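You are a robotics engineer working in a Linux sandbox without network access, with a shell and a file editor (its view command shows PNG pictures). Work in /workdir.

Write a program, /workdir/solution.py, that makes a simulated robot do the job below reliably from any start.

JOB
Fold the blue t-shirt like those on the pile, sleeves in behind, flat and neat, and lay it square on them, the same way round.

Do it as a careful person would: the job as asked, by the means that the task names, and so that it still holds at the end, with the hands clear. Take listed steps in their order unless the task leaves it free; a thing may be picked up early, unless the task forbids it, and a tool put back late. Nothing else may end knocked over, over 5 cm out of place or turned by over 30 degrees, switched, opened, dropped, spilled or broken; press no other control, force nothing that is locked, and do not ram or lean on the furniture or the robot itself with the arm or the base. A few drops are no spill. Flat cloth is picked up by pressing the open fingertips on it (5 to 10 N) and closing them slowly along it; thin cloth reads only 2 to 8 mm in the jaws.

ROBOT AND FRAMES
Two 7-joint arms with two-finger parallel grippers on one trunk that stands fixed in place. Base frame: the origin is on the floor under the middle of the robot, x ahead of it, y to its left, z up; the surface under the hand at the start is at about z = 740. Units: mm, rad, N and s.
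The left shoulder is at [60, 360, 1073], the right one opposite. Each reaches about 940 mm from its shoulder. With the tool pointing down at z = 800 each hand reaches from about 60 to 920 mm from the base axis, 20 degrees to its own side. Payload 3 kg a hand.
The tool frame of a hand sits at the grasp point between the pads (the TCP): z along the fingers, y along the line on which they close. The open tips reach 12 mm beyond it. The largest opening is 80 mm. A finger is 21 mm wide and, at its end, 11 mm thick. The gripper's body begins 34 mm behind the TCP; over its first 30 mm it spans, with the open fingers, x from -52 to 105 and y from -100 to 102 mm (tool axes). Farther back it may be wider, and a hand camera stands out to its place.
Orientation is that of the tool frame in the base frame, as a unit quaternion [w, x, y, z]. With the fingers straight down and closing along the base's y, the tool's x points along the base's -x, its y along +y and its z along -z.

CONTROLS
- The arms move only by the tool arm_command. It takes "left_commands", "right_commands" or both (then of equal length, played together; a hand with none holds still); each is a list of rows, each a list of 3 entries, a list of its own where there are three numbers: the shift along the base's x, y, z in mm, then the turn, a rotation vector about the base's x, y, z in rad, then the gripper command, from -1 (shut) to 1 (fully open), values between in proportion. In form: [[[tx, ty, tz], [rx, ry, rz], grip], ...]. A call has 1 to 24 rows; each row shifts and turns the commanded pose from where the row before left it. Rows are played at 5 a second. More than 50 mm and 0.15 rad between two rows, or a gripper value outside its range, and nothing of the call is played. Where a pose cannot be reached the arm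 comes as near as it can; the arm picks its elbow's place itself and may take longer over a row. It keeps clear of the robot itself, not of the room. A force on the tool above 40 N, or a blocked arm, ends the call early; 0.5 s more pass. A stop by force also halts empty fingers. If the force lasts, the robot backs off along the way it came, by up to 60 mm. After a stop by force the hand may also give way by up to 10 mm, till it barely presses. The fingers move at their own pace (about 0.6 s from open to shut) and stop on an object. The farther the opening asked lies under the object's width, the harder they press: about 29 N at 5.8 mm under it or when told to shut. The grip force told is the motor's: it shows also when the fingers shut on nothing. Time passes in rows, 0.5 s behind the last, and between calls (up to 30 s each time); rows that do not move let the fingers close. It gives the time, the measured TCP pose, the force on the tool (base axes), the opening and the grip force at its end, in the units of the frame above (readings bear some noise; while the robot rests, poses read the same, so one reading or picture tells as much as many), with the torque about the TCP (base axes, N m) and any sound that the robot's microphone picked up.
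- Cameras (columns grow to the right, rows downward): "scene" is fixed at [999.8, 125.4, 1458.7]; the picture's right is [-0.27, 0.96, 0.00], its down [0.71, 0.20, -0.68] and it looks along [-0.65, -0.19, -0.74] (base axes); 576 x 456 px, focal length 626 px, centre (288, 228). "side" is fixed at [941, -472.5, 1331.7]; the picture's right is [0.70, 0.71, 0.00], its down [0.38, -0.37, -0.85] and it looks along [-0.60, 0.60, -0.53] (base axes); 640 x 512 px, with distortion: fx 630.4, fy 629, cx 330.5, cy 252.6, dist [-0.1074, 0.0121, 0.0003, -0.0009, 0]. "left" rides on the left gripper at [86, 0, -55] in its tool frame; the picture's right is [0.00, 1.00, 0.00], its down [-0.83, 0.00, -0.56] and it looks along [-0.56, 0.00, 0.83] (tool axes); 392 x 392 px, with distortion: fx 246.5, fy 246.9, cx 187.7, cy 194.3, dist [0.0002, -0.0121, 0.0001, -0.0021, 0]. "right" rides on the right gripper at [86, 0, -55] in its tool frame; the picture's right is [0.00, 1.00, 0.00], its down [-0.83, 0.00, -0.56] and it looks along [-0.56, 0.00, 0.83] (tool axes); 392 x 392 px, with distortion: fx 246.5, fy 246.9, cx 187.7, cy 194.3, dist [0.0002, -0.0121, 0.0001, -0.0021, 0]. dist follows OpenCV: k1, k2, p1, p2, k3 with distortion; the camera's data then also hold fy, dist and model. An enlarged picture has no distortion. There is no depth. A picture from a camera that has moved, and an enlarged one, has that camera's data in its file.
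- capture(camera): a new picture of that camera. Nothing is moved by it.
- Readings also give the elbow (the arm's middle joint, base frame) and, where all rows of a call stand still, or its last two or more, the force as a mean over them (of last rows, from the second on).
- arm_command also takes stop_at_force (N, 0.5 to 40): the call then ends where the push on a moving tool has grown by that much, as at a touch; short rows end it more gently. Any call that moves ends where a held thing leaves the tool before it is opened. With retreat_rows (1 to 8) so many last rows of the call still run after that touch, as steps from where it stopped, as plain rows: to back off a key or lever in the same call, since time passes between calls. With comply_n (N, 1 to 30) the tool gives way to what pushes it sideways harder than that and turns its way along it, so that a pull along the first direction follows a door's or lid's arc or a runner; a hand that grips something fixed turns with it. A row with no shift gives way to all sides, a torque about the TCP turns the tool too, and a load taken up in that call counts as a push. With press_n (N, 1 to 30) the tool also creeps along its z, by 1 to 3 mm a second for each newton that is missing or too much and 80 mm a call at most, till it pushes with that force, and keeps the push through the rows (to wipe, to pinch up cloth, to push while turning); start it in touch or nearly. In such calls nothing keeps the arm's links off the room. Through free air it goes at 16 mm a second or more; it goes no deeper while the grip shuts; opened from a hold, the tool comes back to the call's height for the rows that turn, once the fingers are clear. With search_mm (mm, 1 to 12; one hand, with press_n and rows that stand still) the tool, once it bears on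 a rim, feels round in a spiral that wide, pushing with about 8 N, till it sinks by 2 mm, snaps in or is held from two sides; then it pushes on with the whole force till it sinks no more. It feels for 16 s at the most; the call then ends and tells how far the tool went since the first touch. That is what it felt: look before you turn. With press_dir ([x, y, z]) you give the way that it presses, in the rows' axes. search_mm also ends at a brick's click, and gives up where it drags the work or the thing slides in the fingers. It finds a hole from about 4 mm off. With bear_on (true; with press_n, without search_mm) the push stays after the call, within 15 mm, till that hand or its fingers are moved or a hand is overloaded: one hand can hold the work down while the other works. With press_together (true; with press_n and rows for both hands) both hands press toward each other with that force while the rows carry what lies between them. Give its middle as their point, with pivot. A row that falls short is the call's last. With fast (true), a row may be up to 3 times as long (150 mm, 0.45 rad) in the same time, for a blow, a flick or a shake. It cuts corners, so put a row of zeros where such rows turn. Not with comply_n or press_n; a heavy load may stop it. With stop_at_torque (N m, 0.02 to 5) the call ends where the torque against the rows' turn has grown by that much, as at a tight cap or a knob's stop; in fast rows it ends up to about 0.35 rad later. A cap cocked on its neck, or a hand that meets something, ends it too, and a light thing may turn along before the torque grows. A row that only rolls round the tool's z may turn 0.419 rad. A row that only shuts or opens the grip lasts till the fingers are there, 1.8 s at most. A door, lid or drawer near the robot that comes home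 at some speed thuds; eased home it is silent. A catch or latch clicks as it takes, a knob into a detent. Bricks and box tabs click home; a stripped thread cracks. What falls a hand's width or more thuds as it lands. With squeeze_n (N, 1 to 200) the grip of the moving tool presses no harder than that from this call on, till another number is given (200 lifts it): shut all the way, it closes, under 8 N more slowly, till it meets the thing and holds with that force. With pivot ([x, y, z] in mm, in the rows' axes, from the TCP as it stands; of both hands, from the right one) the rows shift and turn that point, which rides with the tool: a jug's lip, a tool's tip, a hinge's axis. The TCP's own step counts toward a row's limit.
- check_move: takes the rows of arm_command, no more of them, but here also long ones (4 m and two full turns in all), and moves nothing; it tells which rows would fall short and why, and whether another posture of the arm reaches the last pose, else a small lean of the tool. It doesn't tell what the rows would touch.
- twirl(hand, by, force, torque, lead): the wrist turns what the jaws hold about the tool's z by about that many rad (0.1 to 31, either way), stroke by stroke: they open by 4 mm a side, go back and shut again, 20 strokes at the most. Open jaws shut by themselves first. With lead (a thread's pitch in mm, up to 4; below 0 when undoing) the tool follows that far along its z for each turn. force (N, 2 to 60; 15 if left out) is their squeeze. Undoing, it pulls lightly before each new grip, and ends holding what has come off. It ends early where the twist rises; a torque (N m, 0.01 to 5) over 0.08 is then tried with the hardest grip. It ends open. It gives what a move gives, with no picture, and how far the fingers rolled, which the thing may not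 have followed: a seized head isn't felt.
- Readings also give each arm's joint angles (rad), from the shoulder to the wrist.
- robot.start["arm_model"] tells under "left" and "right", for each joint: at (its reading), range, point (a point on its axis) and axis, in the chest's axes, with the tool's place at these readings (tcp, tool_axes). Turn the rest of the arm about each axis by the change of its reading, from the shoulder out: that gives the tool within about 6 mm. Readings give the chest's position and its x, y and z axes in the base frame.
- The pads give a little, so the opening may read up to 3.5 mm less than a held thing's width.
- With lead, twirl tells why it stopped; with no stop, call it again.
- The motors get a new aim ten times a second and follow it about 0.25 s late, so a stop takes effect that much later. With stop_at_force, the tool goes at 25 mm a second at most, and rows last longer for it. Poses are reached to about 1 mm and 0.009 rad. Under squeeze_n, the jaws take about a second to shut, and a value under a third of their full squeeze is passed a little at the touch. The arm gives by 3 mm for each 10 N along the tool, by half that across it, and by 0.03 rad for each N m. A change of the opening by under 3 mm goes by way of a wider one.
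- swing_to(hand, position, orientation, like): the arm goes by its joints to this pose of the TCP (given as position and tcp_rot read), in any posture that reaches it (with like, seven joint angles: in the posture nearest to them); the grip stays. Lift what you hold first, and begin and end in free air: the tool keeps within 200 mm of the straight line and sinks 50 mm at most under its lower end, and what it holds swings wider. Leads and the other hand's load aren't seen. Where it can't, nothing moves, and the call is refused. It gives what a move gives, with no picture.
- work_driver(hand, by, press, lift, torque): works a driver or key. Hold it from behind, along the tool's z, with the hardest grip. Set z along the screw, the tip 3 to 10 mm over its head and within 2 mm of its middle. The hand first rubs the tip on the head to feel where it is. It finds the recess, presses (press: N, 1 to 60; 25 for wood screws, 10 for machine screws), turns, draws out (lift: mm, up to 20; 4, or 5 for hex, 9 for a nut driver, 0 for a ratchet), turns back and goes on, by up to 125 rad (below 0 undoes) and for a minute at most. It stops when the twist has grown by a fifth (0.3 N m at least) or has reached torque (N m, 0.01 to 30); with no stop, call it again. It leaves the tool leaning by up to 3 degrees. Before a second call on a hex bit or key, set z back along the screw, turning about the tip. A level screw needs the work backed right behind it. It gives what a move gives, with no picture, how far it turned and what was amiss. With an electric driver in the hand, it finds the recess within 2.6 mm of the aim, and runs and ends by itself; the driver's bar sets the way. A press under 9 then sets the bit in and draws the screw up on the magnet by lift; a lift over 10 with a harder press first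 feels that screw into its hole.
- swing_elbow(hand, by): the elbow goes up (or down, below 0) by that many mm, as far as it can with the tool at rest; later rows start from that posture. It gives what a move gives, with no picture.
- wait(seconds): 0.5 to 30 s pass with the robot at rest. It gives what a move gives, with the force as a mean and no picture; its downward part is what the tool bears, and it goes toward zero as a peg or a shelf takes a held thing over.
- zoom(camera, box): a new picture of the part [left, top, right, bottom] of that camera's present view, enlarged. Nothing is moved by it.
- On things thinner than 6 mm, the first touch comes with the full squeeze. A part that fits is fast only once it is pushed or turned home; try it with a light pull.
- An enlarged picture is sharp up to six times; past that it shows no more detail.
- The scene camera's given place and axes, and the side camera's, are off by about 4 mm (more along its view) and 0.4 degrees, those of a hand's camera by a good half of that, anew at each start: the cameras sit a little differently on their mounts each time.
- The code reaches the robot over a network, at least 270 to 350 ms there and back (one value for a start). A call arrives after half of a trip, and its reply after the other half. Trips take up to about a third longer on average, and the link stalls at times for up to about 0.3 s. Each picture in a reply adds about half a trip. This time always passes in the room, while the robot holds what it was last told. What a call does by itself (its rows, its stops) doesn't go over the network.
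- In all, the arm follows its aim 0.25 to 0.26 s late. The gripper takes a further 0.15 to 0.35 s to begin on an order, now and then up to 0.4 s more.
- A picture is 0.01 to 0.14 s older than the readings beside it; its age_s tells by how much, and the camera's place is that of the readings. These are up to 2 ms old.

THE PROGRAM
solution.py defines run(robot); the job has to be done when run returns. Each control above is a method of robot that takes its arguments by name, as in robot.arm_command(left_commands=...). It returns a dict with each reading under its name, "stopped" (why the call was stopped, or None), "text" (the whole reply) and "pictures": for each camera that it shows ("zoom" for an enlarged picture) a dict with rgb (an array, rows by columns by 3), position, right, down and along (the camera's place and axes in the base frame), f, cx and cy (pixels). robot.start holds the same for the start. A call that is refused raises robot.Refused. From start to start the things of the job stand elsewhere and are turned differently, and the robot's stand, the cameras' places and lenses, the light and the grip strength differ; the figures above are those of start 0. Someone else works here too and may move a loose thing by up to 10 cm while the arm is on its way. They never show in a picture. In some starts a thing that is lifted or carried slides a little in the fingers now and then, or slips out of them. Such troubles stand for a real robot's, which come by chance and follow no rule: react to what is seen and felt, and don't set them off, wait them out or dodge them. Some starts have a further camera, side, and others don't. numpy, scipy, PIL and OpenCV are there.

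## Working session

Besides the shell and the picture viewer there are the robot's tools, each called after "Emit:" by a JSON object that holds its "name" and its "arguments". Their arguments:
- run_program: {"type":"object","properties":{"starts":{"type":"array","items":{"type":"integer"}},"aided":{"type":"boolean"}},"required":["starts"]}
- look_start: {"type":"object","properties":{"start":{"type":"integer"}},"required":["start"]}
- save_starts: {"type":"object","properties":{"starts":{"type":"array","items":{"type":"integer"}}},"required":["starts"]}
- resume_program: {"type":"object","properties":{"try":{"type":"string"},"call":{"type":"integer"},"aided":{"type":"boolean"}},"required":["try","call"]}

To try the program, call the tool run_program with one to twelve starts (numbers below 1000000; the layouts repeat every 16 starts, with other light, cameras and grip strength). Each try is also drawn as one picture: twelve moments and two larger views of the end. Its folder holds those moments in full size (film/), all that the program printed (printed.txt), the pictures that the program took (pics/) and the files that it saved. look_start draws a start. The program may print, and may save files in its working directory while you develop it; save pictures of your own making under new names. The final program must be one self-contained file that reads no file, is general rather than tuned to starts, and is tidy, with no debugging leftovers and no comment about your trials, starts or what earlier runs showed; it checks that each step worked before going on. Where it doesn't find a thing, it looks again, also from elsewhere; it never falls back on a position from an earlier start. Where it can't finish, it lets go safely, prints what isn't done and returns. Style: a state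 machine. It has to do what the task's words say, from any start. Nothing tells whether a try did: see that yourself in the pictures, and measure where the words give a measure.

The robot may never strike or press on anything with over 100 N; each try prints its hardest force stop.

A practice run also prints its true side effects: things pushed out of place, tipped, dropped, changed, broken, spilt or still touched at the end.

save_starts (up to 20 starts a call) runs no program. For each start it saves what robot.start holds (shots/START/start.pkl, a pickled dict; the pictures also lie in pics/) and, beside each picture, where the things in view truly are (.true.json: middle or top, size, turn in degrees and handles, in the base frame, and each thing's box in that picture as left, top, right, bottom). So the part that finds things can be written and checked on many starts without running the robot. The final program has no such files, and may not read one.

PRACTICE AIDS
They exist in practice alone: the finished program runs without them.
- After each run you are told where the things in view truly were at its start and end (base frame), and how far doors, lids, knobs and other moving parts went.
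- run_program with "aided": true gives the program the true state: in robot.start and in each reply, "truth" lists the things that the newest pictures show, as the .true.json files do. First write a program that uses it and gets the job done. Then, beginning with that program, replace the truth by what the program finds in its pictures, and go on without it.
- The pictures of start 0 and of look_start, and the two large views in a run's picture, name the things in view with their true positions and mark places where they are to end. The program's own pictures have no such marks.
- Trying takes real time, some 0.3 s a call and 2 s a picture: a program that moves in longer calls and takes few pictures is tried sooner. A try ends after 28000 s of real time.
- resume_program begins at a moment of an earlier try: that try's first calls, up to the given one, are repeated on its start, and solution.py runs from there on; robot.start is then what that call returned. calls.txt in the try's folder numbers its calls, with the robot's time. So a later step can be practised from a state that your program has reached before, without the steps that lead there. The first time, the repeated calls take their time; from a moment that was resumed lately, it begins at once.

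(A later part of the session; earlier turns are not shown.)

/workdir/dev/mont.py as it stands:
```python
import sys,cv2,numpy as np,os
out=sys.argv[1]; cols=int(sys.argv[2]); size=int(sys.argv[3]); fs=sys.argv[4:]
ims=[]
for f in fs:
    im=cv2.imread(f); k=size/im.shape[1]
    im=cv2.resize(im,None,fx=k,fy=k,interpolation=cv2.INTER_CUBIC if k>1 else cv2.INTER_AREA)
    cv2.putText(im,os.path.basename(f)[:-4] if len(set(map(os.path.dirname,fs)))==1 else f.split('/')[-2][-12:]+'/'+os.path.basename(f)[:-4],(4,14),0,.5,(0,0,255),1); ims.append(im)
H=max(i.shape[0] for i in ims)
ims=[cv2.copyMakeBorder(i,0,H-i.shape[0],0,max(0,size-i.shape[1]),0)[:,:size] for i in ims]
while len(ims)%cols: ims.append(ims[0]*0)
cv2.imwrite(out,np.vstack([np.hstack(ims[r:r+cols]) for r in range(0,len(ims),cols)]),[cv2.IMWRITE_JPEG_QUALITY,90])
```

View /workdir/pics/m.jpg

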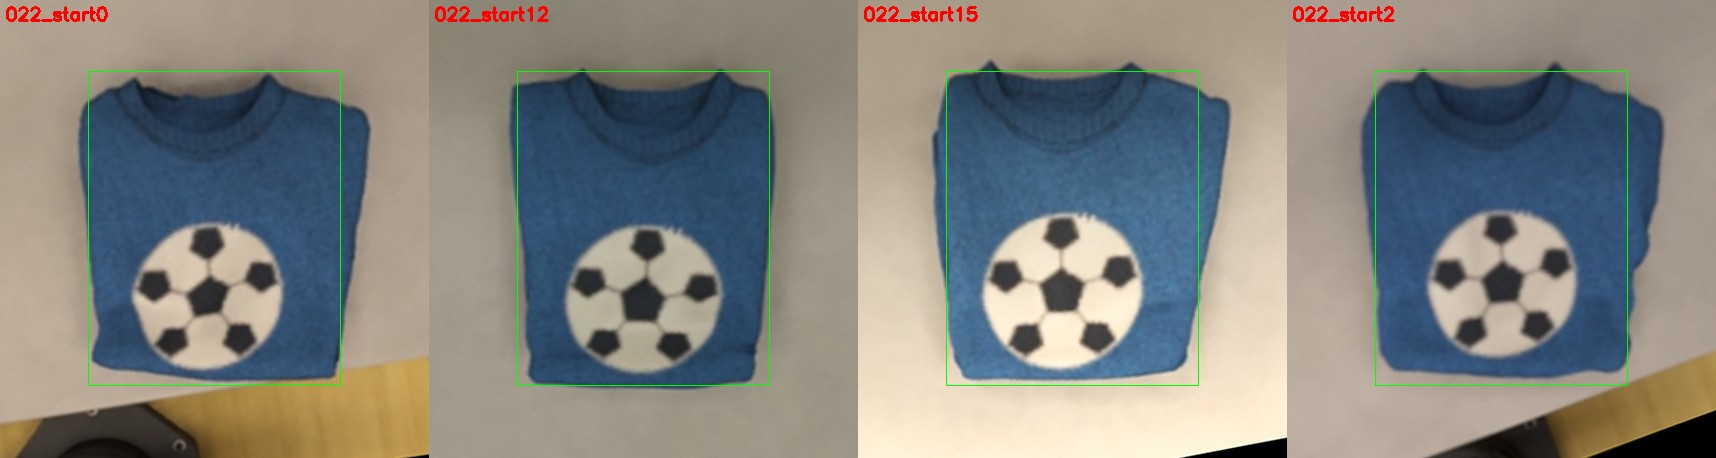

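```bash
cd /workdir; python3 dev/mont.py pics/m.jpg 5 390 runs/022_start12/p0[1-9]_look.jpg runs/022_start12/p10_look.jpg runs/018_start12/p0[1-3]_look.jpg runs/022_start0/p02_look.jpg runs/022_start15/p02_look.jpg; grep -A9 "^SPREAD" runs/022_start12/log.txt | cut -c1-290 | head -48
```

```text
SPREAD t=39
   [44.1 r3] n=8  l:[501 290 802] e=[ 3.4 -1.   1.4] w=44.9 F=[0.5, 0.7, 0.7] q=[ 0.2  0.3 -0.1  2.6  0.1  0.3 -1.1] r:[526 -86 802] e=[-5.5  2.3  1.9] w=44.8 F=[-0.3, -0.4, 0.7] q=[ 0.3  0.5  0.2  2.2 -0.2  0.5 -1. ]
   [46.5 r20] n=4  l:[498 291 753] e=[ 0.9  0.3 -0.4] w=44.9 F=[-1.1, -0.5, 0.1] q=[ 0.2  0.4 -0.   2.5  0.1  0.2 -1.1] r:[530 -88 756] e=[-1.7  0.6  2.8] w=44.8 F=[-1.5, -0.3, 5.7] q=[ 0.3  0.6  0.2  2.2 -0.3  0.4 -0.9]
   [49.2 r27] n=3  l:[498 291 761] e=[ 0.6  0.4 -0.2] w=4.2 F=[0.5, -0.7, 0.0] q=[ 0.2  0.4 -0.   2.5  0.1  0.2 -1.1] r:[530 -88 761] e=[-1.6  0.3 -0.2] w=6.4 F=[0.1, -0.1, -0.1] q=[ 0.3  0.6  0.2  2.2 -0.3  0.4 -0.9]
   [51.8 r32] n=7  l:[ 778  185 1109] e=[ 3.5 -5.1 -1.2] w=3.8 F=[-0.3, 0.2, -0.6] q=[ 0.3  0.7 -0.   1.   0.   1.5 -1.1] r:[ 776 -192 1112] e=[ 1.2 -1.2  1.5] w=6.4 F=[0.3, -0.4, -0.2] q=[ 0.1  0.7  0.2  1.  -0.1  1.5 -1.3]
   [54.2 r24] n=16 stopped in row 8 (left hand): the force on the tool changed by as much as was asked; the c l:[ 775  220 1111] e=[0. 0. 0.] w=3.8 F=[-0.5, -2.2, -0.3] q=[ 0.2  0.6 -0.   1.1  0.   1.4 -1.1] r:[ 774 -222 1110] e=[0. 0. 0.] w=6.2 F=[0.2, 2.8, 0.3] q=[ 0.1  0.6  0.2  1.1 -0.
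   [57.3 r29] n=11  l:[420 220 768] e=[-5.3  2.1  0.5] w=3.8 F=[0.5, -1.6, 0.4] q=[ 0.3  0.3  0.   2.7 -0.   0.1 -0.9] r:[ 424 -219  768] e=[-0.6 -1.3 -0.3] w=6.2 F=[-0.1, 1.7, -0.1] q=[ 0.2  0.3  0.1  2.7 -0.3  0.1 -1. ]
   [59.4 r17] n=3  l:[422 221 811] e=[-3.4  3.1 -1.9] w=35.9 F=[0.3, -1.0, -0.3] q=[ 0.3  0.2  0.   2.8 -0.   0.2 -0.9] r:[ 425 -220  814] e=[-0.1 -2.   0.6] w=36.2 F=[0.3, -0.6, -0.2] q=[ 0.1  0.2  0.3  2.7 -0.2  0.2 -1.1]
INSPECT t=59
   [61.9 r4] n=7  l:[ 551    6 1226] e=[-0.4  6.5 -5.4] w=80.0 F=[1.8, -0.5, -0.2] q=[0.4 0.3 0.2 1.3 0.1 1.7 0.6] r:[ 520 -520 1032] e=[0.2 0.5 2. ] w=80.2 F=[0.5, -0.2, -0.3] q=[-0.4 -0.1  0.   2.3  0.   0.9 -0.3]
--
SPREAD t=86
   [90.2 r3] n=8  l:[513 334 800] e=[ 1.4  5.1 -0.1] w=44.9 F=[0.0, 0.1, 0.6] q=[-0.   0.3  0.1  2.5 -0.1  0.3 -1.6] r:[457 -54 799] e=[-1.6  1.8 -1.3] w=45.1 F=[0.4, -0.5, -0.4] q=[ 0.3  0.4  0.3  2.4 -0.4  0.4 -0.7]
   [91.8 r11] n=4  l:[513 331 756] e=[0.9 1.9 2.6] w=44.9 F=[-0.6, 0.0, 8.2] q=[-0.   0.4  0.   2.5 -0.1  0.2 -1.6] r:[460 -56 755] e=[1.  0.6 1.5] w=45.1 F=[-0.1, -1.0, 2.8] q=[ 0.3  0.5  0.2  2.3 -0.4  0.3 -0.6]
   [98.0 r92] n=3  l:[512 331 760] e=[ 0.5  2.  -0.8] w=7.6 F=[0.7, 0.1, 0.4] q=[-0.   0.4  0.1  2.5 -0.1  0.2 -1.6] r:[460 -55 762] e=[1.3 1.2 1. ] w=5.3 F=[0.4, -0.5, 0.3] q=[ 0.3  0.5  0.3  2.3 -0.4  0.3 -0.6]
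   [100.6 r40] n=7  l:[ 776  198 1112] e=[0.8 3.9 1.9] w=7.7 F=[0.8, -1.8, -0.3] q=[ 0.1  0.7  0.1  1.  -0.1  1.5 -1.4] r:[ 774 -190 1106] e=[-0.6  3.9 -4. ] w=5.3 F=[0.7, 0.2, -1.0] q=[ 0.   0.7  0.4  1.  -0.2  1.5 -1.4]
   [103.0 r34] n=16 stopped in row 8 (left hand): the force on the tool changed by as much as was asked; the c l:[ 774  223 1109] e=[0. 0. 0.] w=7.7 F=[0.0, -1.8, 0.5] q=[ 0.1  0.6  0.1  1.1 -0.1  1.4 -1.4] r:[ 774 -222 1108] e=[0. 0. 0.] w=3.6 F=[0.5, 2.0, -0.7] q=[-0.   0.6  0.4  1.1 -0.
   [106.2 r38] n=11  l:[426 220 767] e=[ 0.7  0.2 -0.6] w=7.7 F=[-0.1, -1.1, -0.6] q=[ 0.2  0.3  0.1  2.7 -0.2  0.1 -1.1] r:[ 426 -222  768] e=[ 1.3 -1.9  0.2] w=3.6 F=[0.5, 1.1, -0.1] q=[ 0.1  0.3  0.2  2.7 -0.5  0.1 -1. ]
   [108.1 r23] n=3  l:[425 219 814] e=[ 0.4 -0.6  1.2] w=35.8 F=[-0.5, 0.4, -0.5] q=[ 0.2  0.2  0.2  2.7 -0.1  0.2 -1.2] r:[ 426 -221  814] e=[ 0.8 -1.   0.5] w=36.4 F=[-0.3, -0.6, -0.2] q=[-0.1  0.2  0.4  2.7 -0.3  0.3 -1.2]
INSPECT t=108
   [110.5 r7] n=7  l:[ 553    1 1233] e=[2.1 1.4 1.9] w=79.7 F=[-0.3, 0.1, 0.2] q=[ 0.3  0.3  0.4  1.2 -0.   1.8  0.7] r:[ 519 -525 1032] e=[-0.9 -5.4  2.2] w=79.5 F=[0.5, -0.3, -0.1] q=[-0.6 -0.1  0.2  2.3  0.   0.9 -0.4]
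--
SPREAD t=135
   [140.3 r3] n=9  l:[494 284 800] e=[ 1.  -2.3 -0.6] w=44.5 F=[0.0, -0.8, -1.0] q=[ 0.1  0.3  0.1  2.6 -0.1  0.3 -1.6] r:[ 466 -143  802] e=[-1.2 -4.8  1.3] w=44.6 F=[0.3, 0.4, -0.6] q=[ 0.   0.3  0.4  2.5 -0.4  0.3 -0.9]
   [142.7 r19] n=4  l:[494 284 753] e=[ 0.9 -1.9 -0.1] w=44.2 F=[0.7, 0.3, 1.5] q=[ 0.1  0.4  0.   2.5 -0.1  0.2 -1.6] r:[ 468 -141  756] e=[ 0.9 -3.1  2.5] w=44.6 F=[1.2, -0.3, 0.0] q=[ 0.1  0.5  0.3  2.4 -0.5  0.3 -0.8]
   [148.9 r71] n=3  l:[494 285 761] e=[ 0.7 -1.6 -0.7] w=3.1 F=[0.2, 0.1, -0.2] q=[ 0.1  0.4  0.   2.5 -0.1  0.2 -1.6] r:[ 468 -140  764] e=[ 0.5 -2.4  2.6] w=5.0 F=[-0.2, 0.1, 1.1] q=[ 0.1  0.5  0.3  2.5 -0.5  0.3 -0.8]
   [151.7 r45] n=8  l:[ 785  213 1111] e=[9.8 0.1 1.4] w=3.1 F=[0.4, -0.6, -0.5] q=[ 0.1  0.7  0.1  1.  -0.1  1.5 -1.6] r:[ 778 -211 1111] e=[3.1 1.2 1.3] w=5.0 F=[-0.5, 1.2, -0.4] q=[-0.1  0.7  0.5  1.  -0.3  1.5 -1.4]
   [154.8 r41] n=13 stopped in row 12 (left hand): the force on the tool changed by as much as was asked; the  l:[ 776  258 1112] e=[0. 0. 0.] w=3.1 F=[0.3, -2.7, 0.2] q=[ 0.1  0.6  0.1  1.1 -0.1  1.4 -1.6] r:[ 775 -262 1112] e=[0. 0. 0.] w=5.0 F=[0.1, 2.6, 0.2] q=[-0.2  0.6  0.4  1.1 -0.3
   [157.9 r37] n=11  l:[423 256 768] e=[-2.1 -0.6 -0.1] w=3.1 F=[0.1, -1.7, -0.2] q=[ 0.2  0.3  0.1  2.7 -0.2  0.1 -1.4] r:[ 421 -258  769] e=[-3.9 -0.8  0.7] w=5.0 F=[-0.2, 1.4, 0.1] q=[-0.1  0.3  0.2  2.7 -0.6  0.1 -1. ]
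   [160.0 r19] n=3  l:[424 257 816] e=[-0.4  0.1  2.6] w=36.3 F=[-0.3, 0.3, 0.1] q=[ 0.1  0.1  0.2  2.8 -0.1  0.2 -1.5] r:[ 424 -258  814] e=[-0.6 -1.5  1.4] w=35.6 F=[0.5, -0.5, 0.2] q=[-0.3  0.1  0.5  2.8 -0.3  0.2 -1.3]
INSPECT t=160
   [163.2 r3] n=8  l:[ 553    2 1230] e=[ 1.9  2.4 -1.2] w=80.1 F=[0.0, -0.5, -0.5] q=[ 0.2  0.3  0.4  1.2 -0.   1.7  0.7] r:[ 520 -519 1028] e=[ 0.4  0.8 -1.5] w=80.1 F=[0.6, 0.4, -0.4] q=[-0.7 -0.1  0.4  2.3  0.1  0.9 -0.4]
--
SPREAD t=184
   [189.1 r3] n=7  l:[475 297 798] e=[-0.9  3.  -2.6] w=45.1 F=[-0.1, 0.3, 0.0] q=[-0.1  0.3  0.2  2.6 -0.2  0.2  1.3] r:[ 474 -124  798] e=[-1.7  0.2 -2. ] w=45.1 F=[0.1, -0.3, -0.1] q=[-0.1  0.4  0.5  2.4 -0.6  0.4 -0.4]
   [190.8 r10] n=4  l:[477 296 754] e=[0.9 1.7 0.2] w=45.0 F=[-0.2, 0.6, 4.2] q=[-0.   0.4  0.1  2.6 -0.3  0.1  1.4] r:[ 477 -126  754] e=[ 1.4 -1.5  0.3] w=45.1 F=[-1.0, -0.7, 3.9] q=[-0.   0.5  0.4  2.4 -0.7  0.3 -0.3]
   [194.8 r47] n=3  l:[476 296 760] e=[-0.6  2.  -1.2] w=4.6 F=[-0.1, -0.3, -0.3] q=[-0.   0.4  0.1  2.6 -0.3  0.2  1.4] r:[ 475 -125  761] e=[ 0.  -0.6 -0.2] w=3.3 F=[0.2, 0.6, 0.4] q=[-0.   0.5  0.4  2.4 -0.7  0.3 -0.4]
   [197.5 r34] n=8  l:[ 774  208 1109] e=[-0.7 -0.6 -0.7] w=4.6 F=[-0.3, 0.1, -0.2] q=[-0.   0.6  0.3  1.1 -0.2  1.5  1. ] r:[ 776 -211 1110] e=[ 1.1 -2.3  0.4] w=3.3 F=[-0.5, 0.5, -0.6] q=[-0.1  0.7  0.6  1.  -0.4  1.5 -1. ]
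   [200.7 r49] n=14 stopped in row 12 (left hand): the force on the tool changed by as much as was asked; the  l:[ 775  258 1109] e=[0. 0. 0.] w=4.6 F=[-0.2, -1.9, -0.6] q=[-0.1  0.6  0.3  1.1 -0.2  1.4  0.9] r:[ 776 -258 1109] e=[0. 0. 0.] w=3.3 F=[0.2, 2.7, -0.1] q=[-0.2  0.7  0.6  1.1 -
   [203.8 r38] n=11  l:[422 255 770] e=[-3.  -0.2  1.8] w=4.7 F=[0.5, -2.6, 0.1] q=[ 0.   0.3  0.2  2.7 -0.4  0.1  1.3] r:[ 424 -254  768] e=[-0.8  1.2  0.4] w=3.3 F=[-0.3, 1.7, -0.4] q=[-0.2  0.3  0.3  2.7 -0.7  0.1 -0.6]
   [205.9 r17] n=3  l:[423 258 812] e=[-1.8  3.  -0.5] w=35.7 F=[-0.1, 0.2, -0.6] q=[-0.1  0.1  0.4  2.8 -0.2  0.2  1.1] r:[ 424 -256  813] e=[-0.6 -1.4  0. ] w=36.0 F=[0.2, 0.3, 0.0] q=[-0.4  0.2  0.6  2.8 -0.4  0.2 -0.8]
INSPECT t=206
   [209.0 r3] n=6  l:[ 548    5 1232] e=[-3.1  4.6  1.1] w=79.7 F=[-0.2, 0.3, 0.1] q=[ 0.1  0.3  0.6  1.3 -0.1  1.7  0.7] r:[ 519 -517 1035] e=[-1.   3.3  5.1] w=80.0 F=[-0.2, 0.5, 0.0] q=[-0.9 -0.2  0.5  2.3  0.1  1.  -0.4]
--
SPREAD t=209
   [214.2 r3] n=7  l:[354 226 804] e=[-1.2 -0.1  3.2] w=44.7 F=[0.6, -0.1, 0.3] q=[-0.   0.1  0.4  2.9 -0.2  0.1 -0.3] r:[667 -81 803] e=[-0.9  3.8  2.7] w=45.1 F=[-0.9, 0.2, -1.0] q=[-0.1  0.8  0.6  1.7 -0.6  0.8  1.2]
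   [216.6 r12] n=4  l:[355 226 755] e=[-0.2 -0.1  1.8] w=44.7 F=[-1.1, -1.3, -0.3] q=[ 0.3  0.3 -0.1  2.9 -0.6 -0.  -0.1] r:[666 -84 755] e=[-1.4  0.6  1.9] w=45.1 F=[-0.1, 1.2, 0.9] q=[-0.1  0.9  0.5  1.7 -0.7  0.7  1.2]
   [222.9 r42] n=3  l:[355 225 763] e=[-0.1 -0.5  1.5] w=3.7 F=[-0.4, 0.0, 0.0] q=[ 0.3  0.3  0.   2.9 -0.6  0.  -0.1] r:[666 -84 762] e=[-1.5  0.5  0.3] w=4.5 F=[-0.6, -0.1, -0.7] q=[-0.1  0.9  0.5  1.7 -0.7  0.7  1.2]
```

View /workdir/pics/m.jpg

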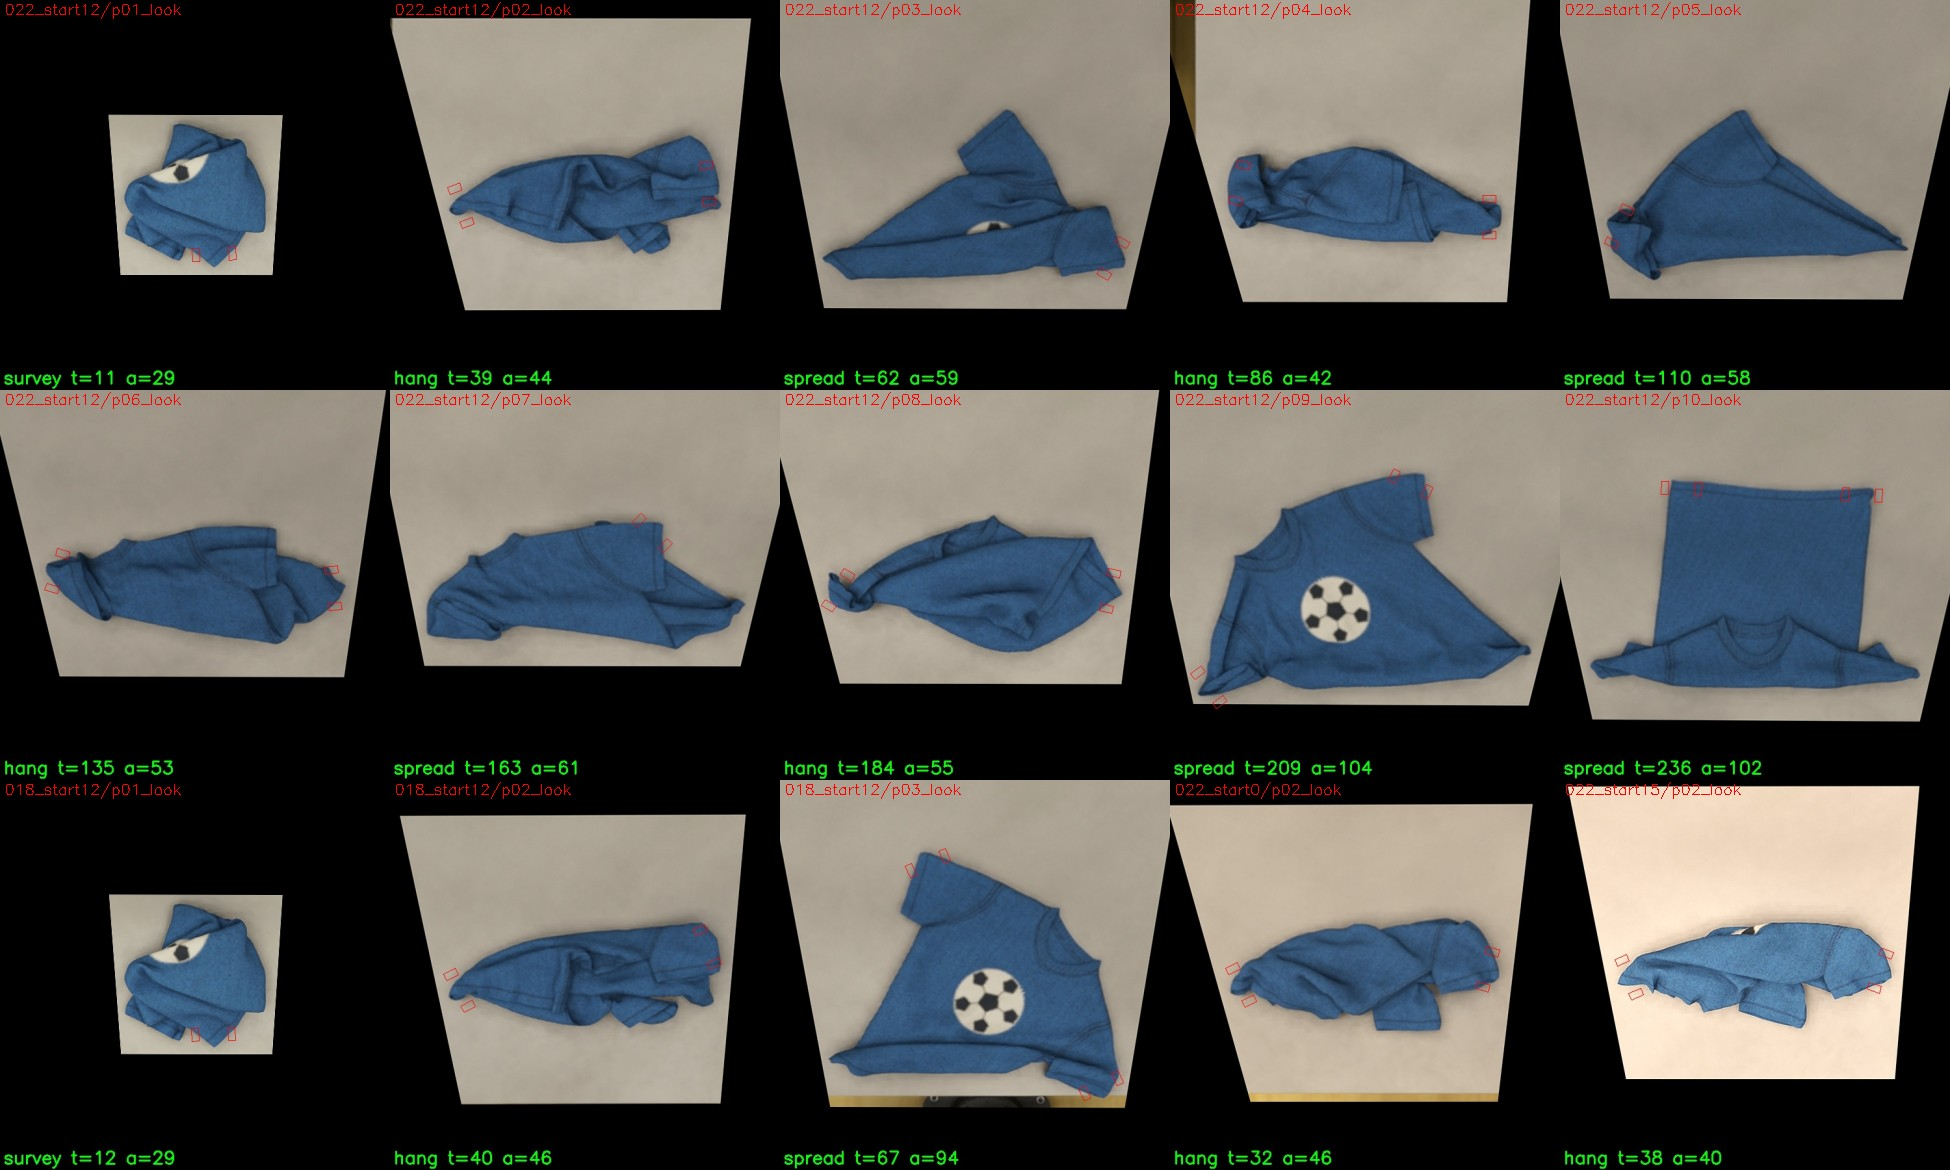

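```bash
cd /workdir; wc -l src/*.py; cat src/a_geom.py src/b_see.py
```

```text
  120 src/a_geom.py
  261 src/b_see.py
  176 src/c_arms.py
  505 src/d_job.py
 1062 total
"""Fold the loose t-shirt like those on the pile and lay it square on them.

Lengths are in mm and angles in degrees, in the robot's base frame. Cloth is
measured in top views: a camera picture projected onto a level plane.
"""
from contextlib import suppress

import cv2
import numpy as np
from scipy import ndimage as ndi
from scipy.optimize import minimize
from scipy.spatial.transform import Rotation

HANDS = ('left', 'right')
SIDE = {'left': 1, 'right': -1}
SHOULDER = {'left': np.array([60., 360., 1073.]), 'right': np.array([60., -360., 1073.])}
CAMERA_IN_TOOL = np.array([86., 0., -55.])
STRETCH = 698.             # the farthest that a wrist goes from its shoulder
TIP = 12.                  # fingertips beyond the TCP
FINGER = 13.               # from the TCP to the side of a leaning fingertip
TABLE = 740.
FLOOR = TABLE + TIP        # TCP height with the fingertips on the table

SHIRT_LENGTH = 425.
SHIRT_WIDTH = 310.
PRINT_RADIUS = 54.
HEM, CREASE, COLLAR = -269., -62., 154.    # along the shirt, from the middle of its print
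PRINT_TO_MIDDLE = 58.      # on a folded shirt
FOLDED_WIDTH = 176.
FOLDED_LENGTH = 219.
PILE_WIDTH = 186.          # with the lower shirt's rim
PILE_LENGTH = 226.
PILE_TOP = TABLE + 42


# ---------------------------------------------------------------- geometry

def norm(v):
    return np.linalg.norm(v, axis=-1)


def unit(v):
    return np.asarray(v, float) / (np.linalg.norm(v) + 1e-9)


def left_of(v):
    return np.array([-v[1], v[0]])


def heading(v):
    return np.degrees(np.arctan2(v[1], v[0]))


def direction(angle):
    return np.array([np.cos(np.radians(angle)), np.sin(np.radians(angle))])


def wrap(angle, period=360.):
    return (angle + period / 2) % period - period / 2


def at(xy, z):
    return np.array([xy[0], xy[1], z], float)


def tool(yaw=0., pitch=0.):
    """Fingers down. At yaw 0 they close along y, with the camera on the robot's side."""
    return Rotation.from_euler('ZY', [yaw, pitch + 180], degrees=True)


def lean(rot, toward, angle):
    """Tilt the tool so that the fingertips point toward a level direction."""
    d = unit(toward[:2])
    return Rotation.from_rotvec(np.radians(angle) * np.array([d[1], -d[0], 0.])) * rot


def stretch_of(hand, pos, rot):
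    """Distance from the shoulder to the wrist for a pose of the TCP."""
    fingers = rot.apply([0, 0, 1])
    d = pos - 207 * fingers - SHOULDER[hand]
    along = d @ fingers
    return np.hypot(along, norm(d - along * fingers) - 88)


def reaching(hand, pos, rot, most=65):
    """The pose, leaned away from the shoulder as far as the arm's length demands."""
    pos = np.asarray(pos, float)
    for angle in range(0, most + 1):
        leaned = lean(rot, pos - SHOULDER[hand], angle)
        if stretch_of(hand, pos, leaned) < STRETCH:
            break
    return pos, leaned


def easy_yaw(hand, xy, yaw):
    """Of the two yaws with the same closing line, the one that suits the wrist."""
    home = heading(xy - SHOULDER[hand][:2]) / 2 - 25 * SIDE[hand]
    return home + wrap(yaw - home, 180)


def camera_pose(pos, pitch, yaw=0.):
    rot = tool(yaw, pitch)
    return np.asarray(pos, float) - rot.apply(CAMERA_IN_TOOL), rot


class Frame:
    """Level coordinates: u to the left of an axis, v along it."""

    def __init__(self, origin, up):
        self.origin, self.up = np.asarray(origin, float), unit(up)
        self.left = left_of(self.up)
        self.yaw = heading(self.up)

    def xy(self, u, v):
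        return self.origin + np.multiply.outer(u, self.left) + np.multiply.outer(v, self.up)

    def uv(self, xy):
        return (xy - self.origin) @ self.left, (xy - self.origin) @ self.up


# -------------------------------------------------------------- perception

def project(pic, points):
    """Pixel coordinates of points in a picture; negative where they are out of view."""
    d = points - pic['position']
    z = d @ pic['along']
    x, y = d @ pic['right'] / z, d @ pic['down'] / z
    r2 = x * x + y * y
    if 'dist' in pic:
        k1, k2, p1, p2, k3 = pic['dist']
        gain = 1 + r2 * (k1 + r2 * (k2 + r2 * k3))
        x, y = (x * gain + 2 * p1 * x * y + p2 * (r2 + 2 * x * x),
                y * gain + 2 * p2 * x * y + p1 * (r2 + 2 * y * y))
    ahead = (z > 0) & (r2 < 1.6)
    return (np.where(ahead, pic['cx'] + pic['f'] * x, -9),
            np.where(ahead, pic['cy'] + pic.get('fy', pic['f']) * y, -9))


def clear_of_fingers(pic, points):
    """Which points a hand camera sees past its own open fingers."""
    d = points - pic['position']
    z = d @ pic['along']
    return (d @ pic['down'] < .26 * z) | ((np.abs(d @ pic['right']) < .28 * z) & (d @ pic['down'] < .74 * z))


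class TopView:
    """A hand camera's picture projected onto a level plane: x up, y to the left."""

    def __init__(self, pic, centre, half, z=TABLE + 6, res=1.):
        self.pic, self.centre, self.z, self.res = pic, np.array(centre[:2], float), z, res
        self.size = int(2 * half / res)
        self.grid = self.xy(np.dstack(np.meshgrid(np.arange(self.size), np.arange(self.size))))
        points = np.dstack([self.grid, np.full(self.grid.shape[:2], z)])
        col, row = project(pic, points)
        rows, cols = pic['rgb'].shape[:2]
        self.seen = (col > 1) & (col < cols - 2) & (row > 1) & (row < rows - 2) & clear_of_fingers(pic, points)
        self.rgb = cv2.remap(np.ascontiguousarray(pic['rgb']), col.astype('f'), row.astype('f'), cv2.INTER_CUBIC)
        smooth = cv2.GaussianBlur(self.rgb.astype('f'), (0, 0), .8) + 4
        self.blueness = np.log(smooth[..., 2] / smooth[..., 0])
        self.shade = np.log(self.rgb[..., 1:].astype('f').sum(-1) + 8)
        self.blue = (self.blueness > .42) & self.seen

    def xy(self, px):
        return self.centre - (np.asarray(px, float)[..., ::-1] - self.size / 2) * self.res

    def px(self, xy):
        return ((self.centre - np.asarray(xy, float)) / self.res + self.size / 2)[..., ::-1]

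    def sample(self, image, xy):
        px = self.px(xy)
        return ndi.map_coordinates(np.asarray(image, 'f'), [px[..., 1], px[..., 0]], order=1)

    def silhouette(self, corners):
        """The region that a convex body with these corners covers in this view."""
        eye = self.pic['position']
        cast = eye[:2] + (corners[:, :2] - eye[:2]) * ((self.z - eye[2]) / (corners[:, 2:] - eye[2]))
        region = np.zeros(self.blue.shape, 'u1')
        cv2.fillConvexPoly(region, cv2.convexHull(self.px(cast).round().astype('i4')), 1)
        return region > 0


class Pile(Frame):
    """The pile's middle and the way to its collars."""

    def __init__(self, origin, up, score=1.):
        super().__init__(origin, up)
        self.score = score

    def corners(self, margin):
        u, v = FOLDED_WIDTH / 2 + margin, FOLDED_LENGTH / 2 + margin
        return np.array([at(self.xy(a * u, b * v), z) for a in (1, -1) for b in (1, -1) for z in (TABLE, PILE_TOP)])

    def distance(self, xy):
        """How far points lie outside its rim."""
        u, v = self.uv(xy)
        return np.maximum(np.abs(u) - FOLDED_WIDTH / 2, np.abs(v) - FOLDED_LENGTH / 2)


def folded_pattern(u, v):
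    """How blue a folded shirt is about its middle: 1 on the cloth, -1 on its print and around it."""
    outside = np.maximum(np.abs(u) - FOLDED_WIDTH / 2, np.abs(v) - FOLDED_LENGTH / 2)
    on_print = np.hypot(u, v + PRINT_TO_MIDDLE) < PRINT_RADIUS
    return np.where(outside > 22, 0., np.where((outside > 0) | on_print, -1., 1.))


def find_pile(view):
    """The best match of a folded shirt in a top view; its score is 1 for a perfect one."""
    signs = np.where(view.blue, 1., -1.).astype('f') * view.seen
    step = max(1, round(4 / view.res))
    coarse = np.ascontiguousarray(signs[::step, ::step])
    offsets = -np.dstack(np.mgrid[-44:45, -44:45]) * step * view.res
    best = (-1., None)
    for yaw in range(0, 360, 6):
        pattern = folded_pattern(*Frame([0, 0], direction(yaw)).uv(offsets)).astype('f')
        match = cv2.filter2D(coarse, -1, pattern, borderType=cv2.BORDER_CONSTANT) / np.abs(pattern).sum()
        _, score, _, px = cv2.minMaxLoc(match)
        if score > best[0]:
            best = score, np.r_[view.xy(np.array(px) * step), yaw]
    u, v = (a.ravel() for a in np.mgrid[-120:121:3., -135:136:3.])
    pattern = folded_pattern(u, v)
    soft = cv2.GaussianBlur(signs, (0, 0), 3 / view.res)

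    def mismatch(p):
        return -view.sample(soft, Frame(p[:2], direction(p[2])).xy(u, v)) @ pattern / np.abs(pattern).sum()

    fit = minimize(mismatch, best[1], method='Nelder-Mead',
                   options={'initial_simplex': best[1] + np.r_[np.zeros((1, 3)), 4 * np.eye(3)], 'xatol': .2})
    return Pile(fit.x[:2], direction(fit.x[2]), -fit.fun)


def find_print(view, guess, within):
    """The whole ball print near a guess: a frame at its middle that points to the collar, or None."""
    half = int((PRINT_RADIUS + 16) / view.res)
    r = np.hypot(*np.mgrid[-half:half + 1, -half:half + 1]) * view.res
    disc, ring = r < PRINT_RADIUS - 4, np.abs(r - PRINT_RADIUS - 9) < 6
    pattern = (.5 * ring / ring.sum() - .5 * disc / disc.sum()).astype('f')
    match = cv2.filter2D(np.where(view.blue, 1., -1.).astype('f'), -1, pattern)
    _, score, _, px = cv2.minMaxLoc(np.where(norm(view.grid - guess.origin) < within, match, -1))
    if score < .6:
        return None
    middle = view.xy(px)
    white = np.percentile(view.shade[norm(view.grid - middle) < PRINT_RADIUS - 4], 80)
    dark = np.clip(white - view.shade - .5, 0, .6) * ~view.blue + 1e-6
    for _ in range(2):
        patch = norm(view.grid - middle) < 23
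        middle = np.average(view.grid[patch], 0, dark[patch])
    patches = np.abs(norm(view.grid - middle) - 39) < 11
    angles = np.radians(heading((view.grid[patches] - middle).T))
    yaw = np.degrees(np.angle(dark[patches] @ np.exp(5j * angles))) / 5
    return Frame(middle, direction(guess.yaw + wrap(yaw - guess.yaw, 72)))


def free_run(view, start, way, across, cloth):
    """How far the bare table runs from a row of points, for each of them."""
    steps = np.arange(0, 800, view.res)
    xy = start + across[:, None, None] * left_of(way) + steps[None, :, None] * way
    known = (view.sample(view.seen, xy) > .99) & (view.sample(cloth, xy) < .01)
    change = np.zeros(known.shape)
    for image, weight in ((view.shade, 1.), (view.blueness, 1.)):
        line = ndi.gaussian_filter(view.sample(image, xy), 1)
        change += weight * np.abs(np.roll(line, -2, 1) - np.roll(line, 2, 1))
    edges = ndi.binary_erosion(known, np.ones((3, 7)), border_value=0) & (change > .16)
    return np.where(edges.any(1), steps[edges.argmax(1)], np.nan)


class Cloth:
    """The shirt as seen from above: its outline, its corners and its stitched edges."""

    def __init__(self, view, mask):
        self.view, self.mask = view, mask
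        self.points = view.grid[mask]
        self.middle = self.points.mean(0)
        self.area = len(self.points) * view.res ** 2
        self.outline = self._trace()
        self.stitched = self._stitching() > .045
        before = self.outline - np.roll(self.outline, 12, 0)
        after = np.roll(self.outline, -12, 0) - self.outline
        self.turn = wrap(heading(after.T) - heading(before.T))
        self.corners = np.flatnonzero((self.turn > 35) & (self.turn == ndi.maximum_filter1d(self.turn, 17, mode='wrap')))

    @classmethod
    def find(cls, view, pile):
        """The largest piece of blue cloth beside the pile, or None."""
        blue = ndi.binary_opening(view.blue & ~view.silhouette(pile.corners(14)), iterations=2)
        labels, count = ndi.label(blue)
        sizes = ndi.sum(blue, labels, range(1, count + 1)) * view.res ** 2
        if count == 0 or sizes.max() < 2500:
            return None
        return cls(view, ndi.binary_fill_holes(labels == 1 + sizes.argmax()))

    def _trace(self):
        """The outline, counter-clockwise, with a point every 2 mm."""
        contours = cv2.findContours(self.mask.astype('u1'), cv2.RETR_EXTERNAL, cv2.CHAIN_APPROX_NONE)[0]
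        loop = self.view.xy(max(contours, key=len)[:, 0])
        loop = np.r_[loop, loop[:1]]
        run = np.r_[0, np.cumsum(norm(np.diff(loop, axis=0)))]
        line = np.stack([np.interp(np.arange(0, run[-1], 2.), run, loop[:, k]) for k in (0, 1)], 1)
        line = ndi.gaussian_filter1d(line, 1, axis=0, mode='wrap')
        following = np.roll(line, -1, 0)
        return line if np.sum(line[:, 0] * following[:, 1] - line[:, 1] * following[:, 0]) > 0 else line[::-1]

    def _stitching(self):
        """For each outline point, the depth of a dark line that runs just inside it."""
        tangent = np.roll(self.outline, -6, 0) - np.roll(self.outline, 6, 0)
        inward = left_of(tangent.T).T / (norm(tangent)[:, None] + 1e-9)
        shade = self.view.sample(self.view.shade, self.outline[:, None] + np.arange(7, 27.)[:, None] * inward[:, None])
        shade = ndi.gaussian_filter1d(shade, 5, axis=0, mode='wrap')
        return (np.minimum(shade[:, :-8], shade[:, 8:]) - shade[:, 4:-4]).max(1)

    def whole(self):
        """Whether all of it is in the picture."""
        return bool(self.view.sample(ndi.binary_erosion(self.view.seen, iterations=3), self.outline).min() > .5)

    def extreme(self, way):
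        return self.outline[np.argmax(self.outline @ way)]

    def farthest_from(self, xy):
        return self.outline[np.argmax(norm(self.outline - xy))]

    def grip_at(self, tip, inset=16):
        """A point just inside a tip of the outline, and the way from the tip to it."""
        way = unit(self.points[norm(self.points - tip) < 45].mean(0) - tip)
        return tip + inset * way, way

    def sewn_edges(self, shortest, longest):
        """The straight stitched edges of such a length, the best first, as indices of their two corners."""
        found, count = [], len(self.outline)
        for i in self.corners:
            for j in self.corners:
                arc = np.arange(i, i + (j - i) % count + 1) % count
                chord = self.outline[j] - self.outline[i]
                length = norm(chord)
                if not shortest < length < longest or 2 * len(arc) > 1.15 * length:
                    continue
                bow = np.abs((self.outline[arc] - self.outline[i]) @ left_of(unit(chord))).max()
                sewn = self.stitched[arc].mean()
                if sewn > .55 and bow < 30:
                    found.append((sewn - bow / 100 + length / 200, i, j))
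        return [edge[1:] for edge in sorted(found, reverse=True)]

    def sewn_corners(self):
        """The corners: those of the hem first, then those of the cuffs."""
        sewn = ndi.uniform_filter1d(self.stitched.astype(float), 41, mode='wrap')
        rank = sewn + np.minimum(self.turn, 90) / 150
        rank[[corner for cuff in self.sewn_edges(60, 110) for corner in cuff]] -= .4
        return self.outline[self.corners[np.argsort(-rank[self.corners])]]

    def hem(self):
        """The two corners of the hem, counter-clockwise, if it lies free and straight."""
        edges = self.sewn_edges(.76 * SHIRT_WIDTH, 1.11 * SHIRT_WIDTH)
        return self.outline[list(edges[0])] if edges else None

    def print_area(self):
        """How much of the white print shows."""
        inside = ndi.binary_erosion(self.mask, iterations=4)
        bright = self.view.shade > np.median(self.view.shade[inside]) + .35
        return np.sum(inside & bright & ~self.view.blue) * self.view.res ** 2

    def axis(self, frame, along, edges, slack=30):
        """The frame moved so that the long edges come to lie at the given values of u, or None."""
        for _ in range(2):
            u, v = frame.uv(self.outline)
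            lines = []
            for edge in edges:
                near = (v > along[0]) & (v < along[1]) & (np.abs(u - edge) < slack)
                if near.sum() < (along[1] - along[0]) / 4:
                    return None
                lines.append(np.polyfit(v[near], u[near] - edge, 1))
            slope, offset = np.mean(lines, 0)
            frame = Frame(frame.xy(offset, 0), frame.up + slope * frame.left)
        return frame

    def extent(self, frame, along=(-np.inf, np.inf), across=(-np.inf, np.inf)):
        """Least and greatest u, then least and greatest v, of the cloth within a window."""
        u, v = frame.uv(self.points)
        inside = (v > along[0]) & (v < along[1]) & (u > across[0]) & (u < across[1])
        if inside.sum() < 20:
            return np.zeros(4)
        return np.r_[np.percentile(u[inside], [.2, 99.8]), np.percentile(v[inside], [.2, 99.8])]
```

```bash
cd /workdir; cat src/c_arms.py
```

```text
# ------------------------------------------------------------------ motion

class Trouble(Exception):
    """A step did not go as planned."""


def hands_apart(a, b):
    """Whether the bodies of two grippers at these poses keep clear of each other."""
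    low, high = np.array([-52., -100., -115.]), np.array([105., 102., -34.])
    shell = np.array(np.meshgrid(*np.linspace(low, high, 5).T)).reshape(3, -1).T
    for (p, r), (q, s) in ((a, b), (b, a)):
        points = s.inv().apply(p + r.apply(shell) - q)
        if np.any(np.all((points > low - 8) & (points < high + 8), axis=1)):
            return False
    return True


def route_through(stations):
    """The route through a list of stations, each with a pose for every hand."""
    return {hand: [station[hand] for station in stations] for hand in stations[0]}


class Arms:
    """Both arms. A route maps each hand that moves to its list of poses (position, rotation)."""

    def __init__(self, robot):
        self.robot, self.reading = robot, robot.start
        self.pose, self.grip = {}, {hand: 1. for hand in HANDS}
        for hand in HANDS:
            self.sync(hand)

    def sync(self, hand):
        w, x, y, z = self.reading[hand + '_tcp_rot']
        self.pose[hand] = np.array(self.reading[hand + '_position'], float), Rotation.from_quat([x, y, z, w])

    def holds(self, hand):
        return self.grip[hand] == -1 and self.reading[hand + '_gripper_width'] > .8

    def push(self, hand):
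        return self.reading[hand + '_ft_force'][2]

    def picture(self, hand, box=None):
        if box is None:
            return self.robot.capture(camera=hand)['pictures'][hand]
        return self.robot.zoom(camera=hand, box=[int(b) for b in box])['pictures']['zoom']

    def rows(self, route, step, turn):
        rows, now = {hand: [] for hand in route}, dict(self.pose)
        for poses in zip(*route.values()):
            legs = {hand: (pos - now[hand][0], (rot * now[hand][1].inv()).as_rotvec())
                    for hand, (pos, rot) in zip(route, poses)}
            count = max(int(np.ceil(max(norm(s) / step, norm(t) / turn, 1))) for s, t in legs.values())
            for hand, (shift, twist) in legs.items():
                rows[hand] += [[(shift / count).tolist(), (twist / count).tolist(), self.grip[hand]]] * count
            now.update(zip(route, poses))
        return rows

    def can(self, route):
        """Whether the arms reach every pose of a route without meeting each other."""
        if len(route) == 2 and not all(hands_apart(*poses) for poses in zip(*route.values())):
            return False
        rows = self.rows(route, 2000., 3.)
        try:
            reply = self.robot.check_move(**{hand + '_commands': r for hand, r in rows.items()})
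        except self.robot.Refused:
            return False
        return 'fall short' not in reply['text']

    def play(self, rows, **options):
        """Play up to 24 rows. An early end is a Trouble, unless it is the touch asked for."""
        self.reading = self.robot.arm_command(**{hand + '_commands': r for hand, r in rows.items()}, **options)
        stopped = self.reading['stopped']
        short = any('out of reach' in key for key in self.reading)
        for hand in rows:
            pos, rot = self.pose[hand]
            for shift, twist, _ in rows[hand]:
                pos, rot = pos + shift, Rotation.from_rotvec(twist) * rot
            self.pose[hand] = pos, rot
            if stopped or short or norm(pos - self.reading[hand + '_position']) > 25:
                self.sync(hand)
        if short:
            raise Trouble('a pose was out of reach')
        if stopped and not ('stop_at_force' in options and 'as much as was asked' in stopped):
            raise Trouble(stopped)

    def move(self, route, step=45.):
        """Follow a route, at most `step` mm a row."""
        fast = step > 48
        rows = self.rows(route, step, .3 if fast else .14)
        for first in range(0, len(next(iter(rows.values()))), 24):
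            self.play({hand: r[first:first + 24] for hand, r in rows.items()}, **({'fast': True} if fast else {}))

    def raised(self, hand, z):
        pos, rot = self.pose[hand]
        return reaching(hand, at(pos, max(pos[2], z)), rot)

    def travel(self, goals):
        """Take empty hands to new poses through the free air over the table."""
        for hand in goals:
            self.grip[hand] = 1.
        route = {hand: [self.raised(hand, TABLE + 120), goal] for hand, goal in goals.items()}
        try:
            self.move(route, 100)
            astray = [hand for hand in goals if abs(self.reading[hand + '_joint angles'][2]) > 1.]
        except Trouble:
            astray = goals
        for hand in astray:
            self.swing(hand, *goals[hand])

    def swing(self, hand, pos, rot):
        """Go to a pose by the joints, into the posture with the elbow up."""
        x, y, z, w = rot.as_quat()
        bearing, yaw = heading(pos - SHOULDER[hand]), heading(rot.apply([0, 1, 0])) - 90
        roll = wrap(SIDE[hand] * (yaw - bearing) + 45) - 45
        like = [-SIDE[hand] * np.radians(bearing) - .2, .2, .2, 2., 0., 1.1, np.radians(roll)]
        try:
            self.reading = self.robot.swing_to(hand=hand, position=pos.tolist(), orientation=[w, x, y, z], like=like)
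        except self.robot.Refused as refusal:
            raise Trouble(str(refusal)) from None
        self.sync(hand)

    def approach(self, grips):
        """The route from here to just above the poses of a pinch."""
        return {hand: [reaching(hand, at(pos, np.clip(self.pose[hand][0][2], pos[2] + 110, 950)), rot),
                       (pos + [0, 0, 47], rot)] for hand, (pos, rot) in grips.items()}

    def can_carry(self, grips, carry):
        """Whether the arms can pinch at these poses and then follow a route."""
        return self.can({hand: route + [grips[hand]] + carry[hand] for hand, route in self.approach(grips).items()})

    def hover(self, poses, opening):
        for hand in poses:
            self.grip[hand] = opening / 40 - 1
        self.move(self.approach(poses), 100)

    def pinch(self, grips, opening):
        """Press the open fingertips on cloth that lies on the table, and close them along it."""
        self.hover(grips, opening)
        self.move({hand: [(pos + [0, 0, dz], rot) for dz in (19, 7, 2, 0)] for hand, (pos, rot) in grips.items()})
        self.shut(grips)

    def pinch_by_touch(self, hand, pose, opening):
        """A pinch at a height that is found by touch, from a pose above it."""
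        self.hover({hand: pose}, opening)
        self.play({hand: [[[0, 0, -20], [0, 0, 0], self.grip[hand]]] * 6}, stop_at_force=4)
        self.play({hand: [[[0, 0, 0], [0, 0, 0], self.grip[hand]]] * 6}, press_n=8)
        self.sync(hand)
        self.shut([hand])

    def shut(self, hands):
        rows = {}
        for hand in hands:
            self.grip[hand] = -1.
            ease = max(0., self.push(hand) - 9) * .3
            rows[hand] = [[[0, 0, dz], [0, 0, 0], -1.] for dz in (ease, 0, 8)]
        self.play(rows)
        self.check_hold(hands)

    def check_hold(self, hands):
        if not all(self.holds(hand) for hand in hands):
            raise Trouble('no cloth in the fingers')

    def pull_taut(self, most):
        """Move the hands apart along y until the cloth between them is straight."""
        self.play({hand: [[[0, 5 * SIDE[hand], 0], [0, 0, 0], -1.]] * max(1, int(most / 10)) for hand in HANDS},
                  stop_at_force=2.5)
        self.check_hold(HANDS)
        return self.pose['left'][0][1] - self.pose['right'][0][1] - 6

    def release(self, hands, opening=36):
        grip = opening / 40 - 1
        for hand in hands:
            self.grip[hand] = grip
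        self.play({hand: [[[0, 0, dz], [0, 0, 0], grip] for dz in (0, 15, 30)] for hand in hands})
```

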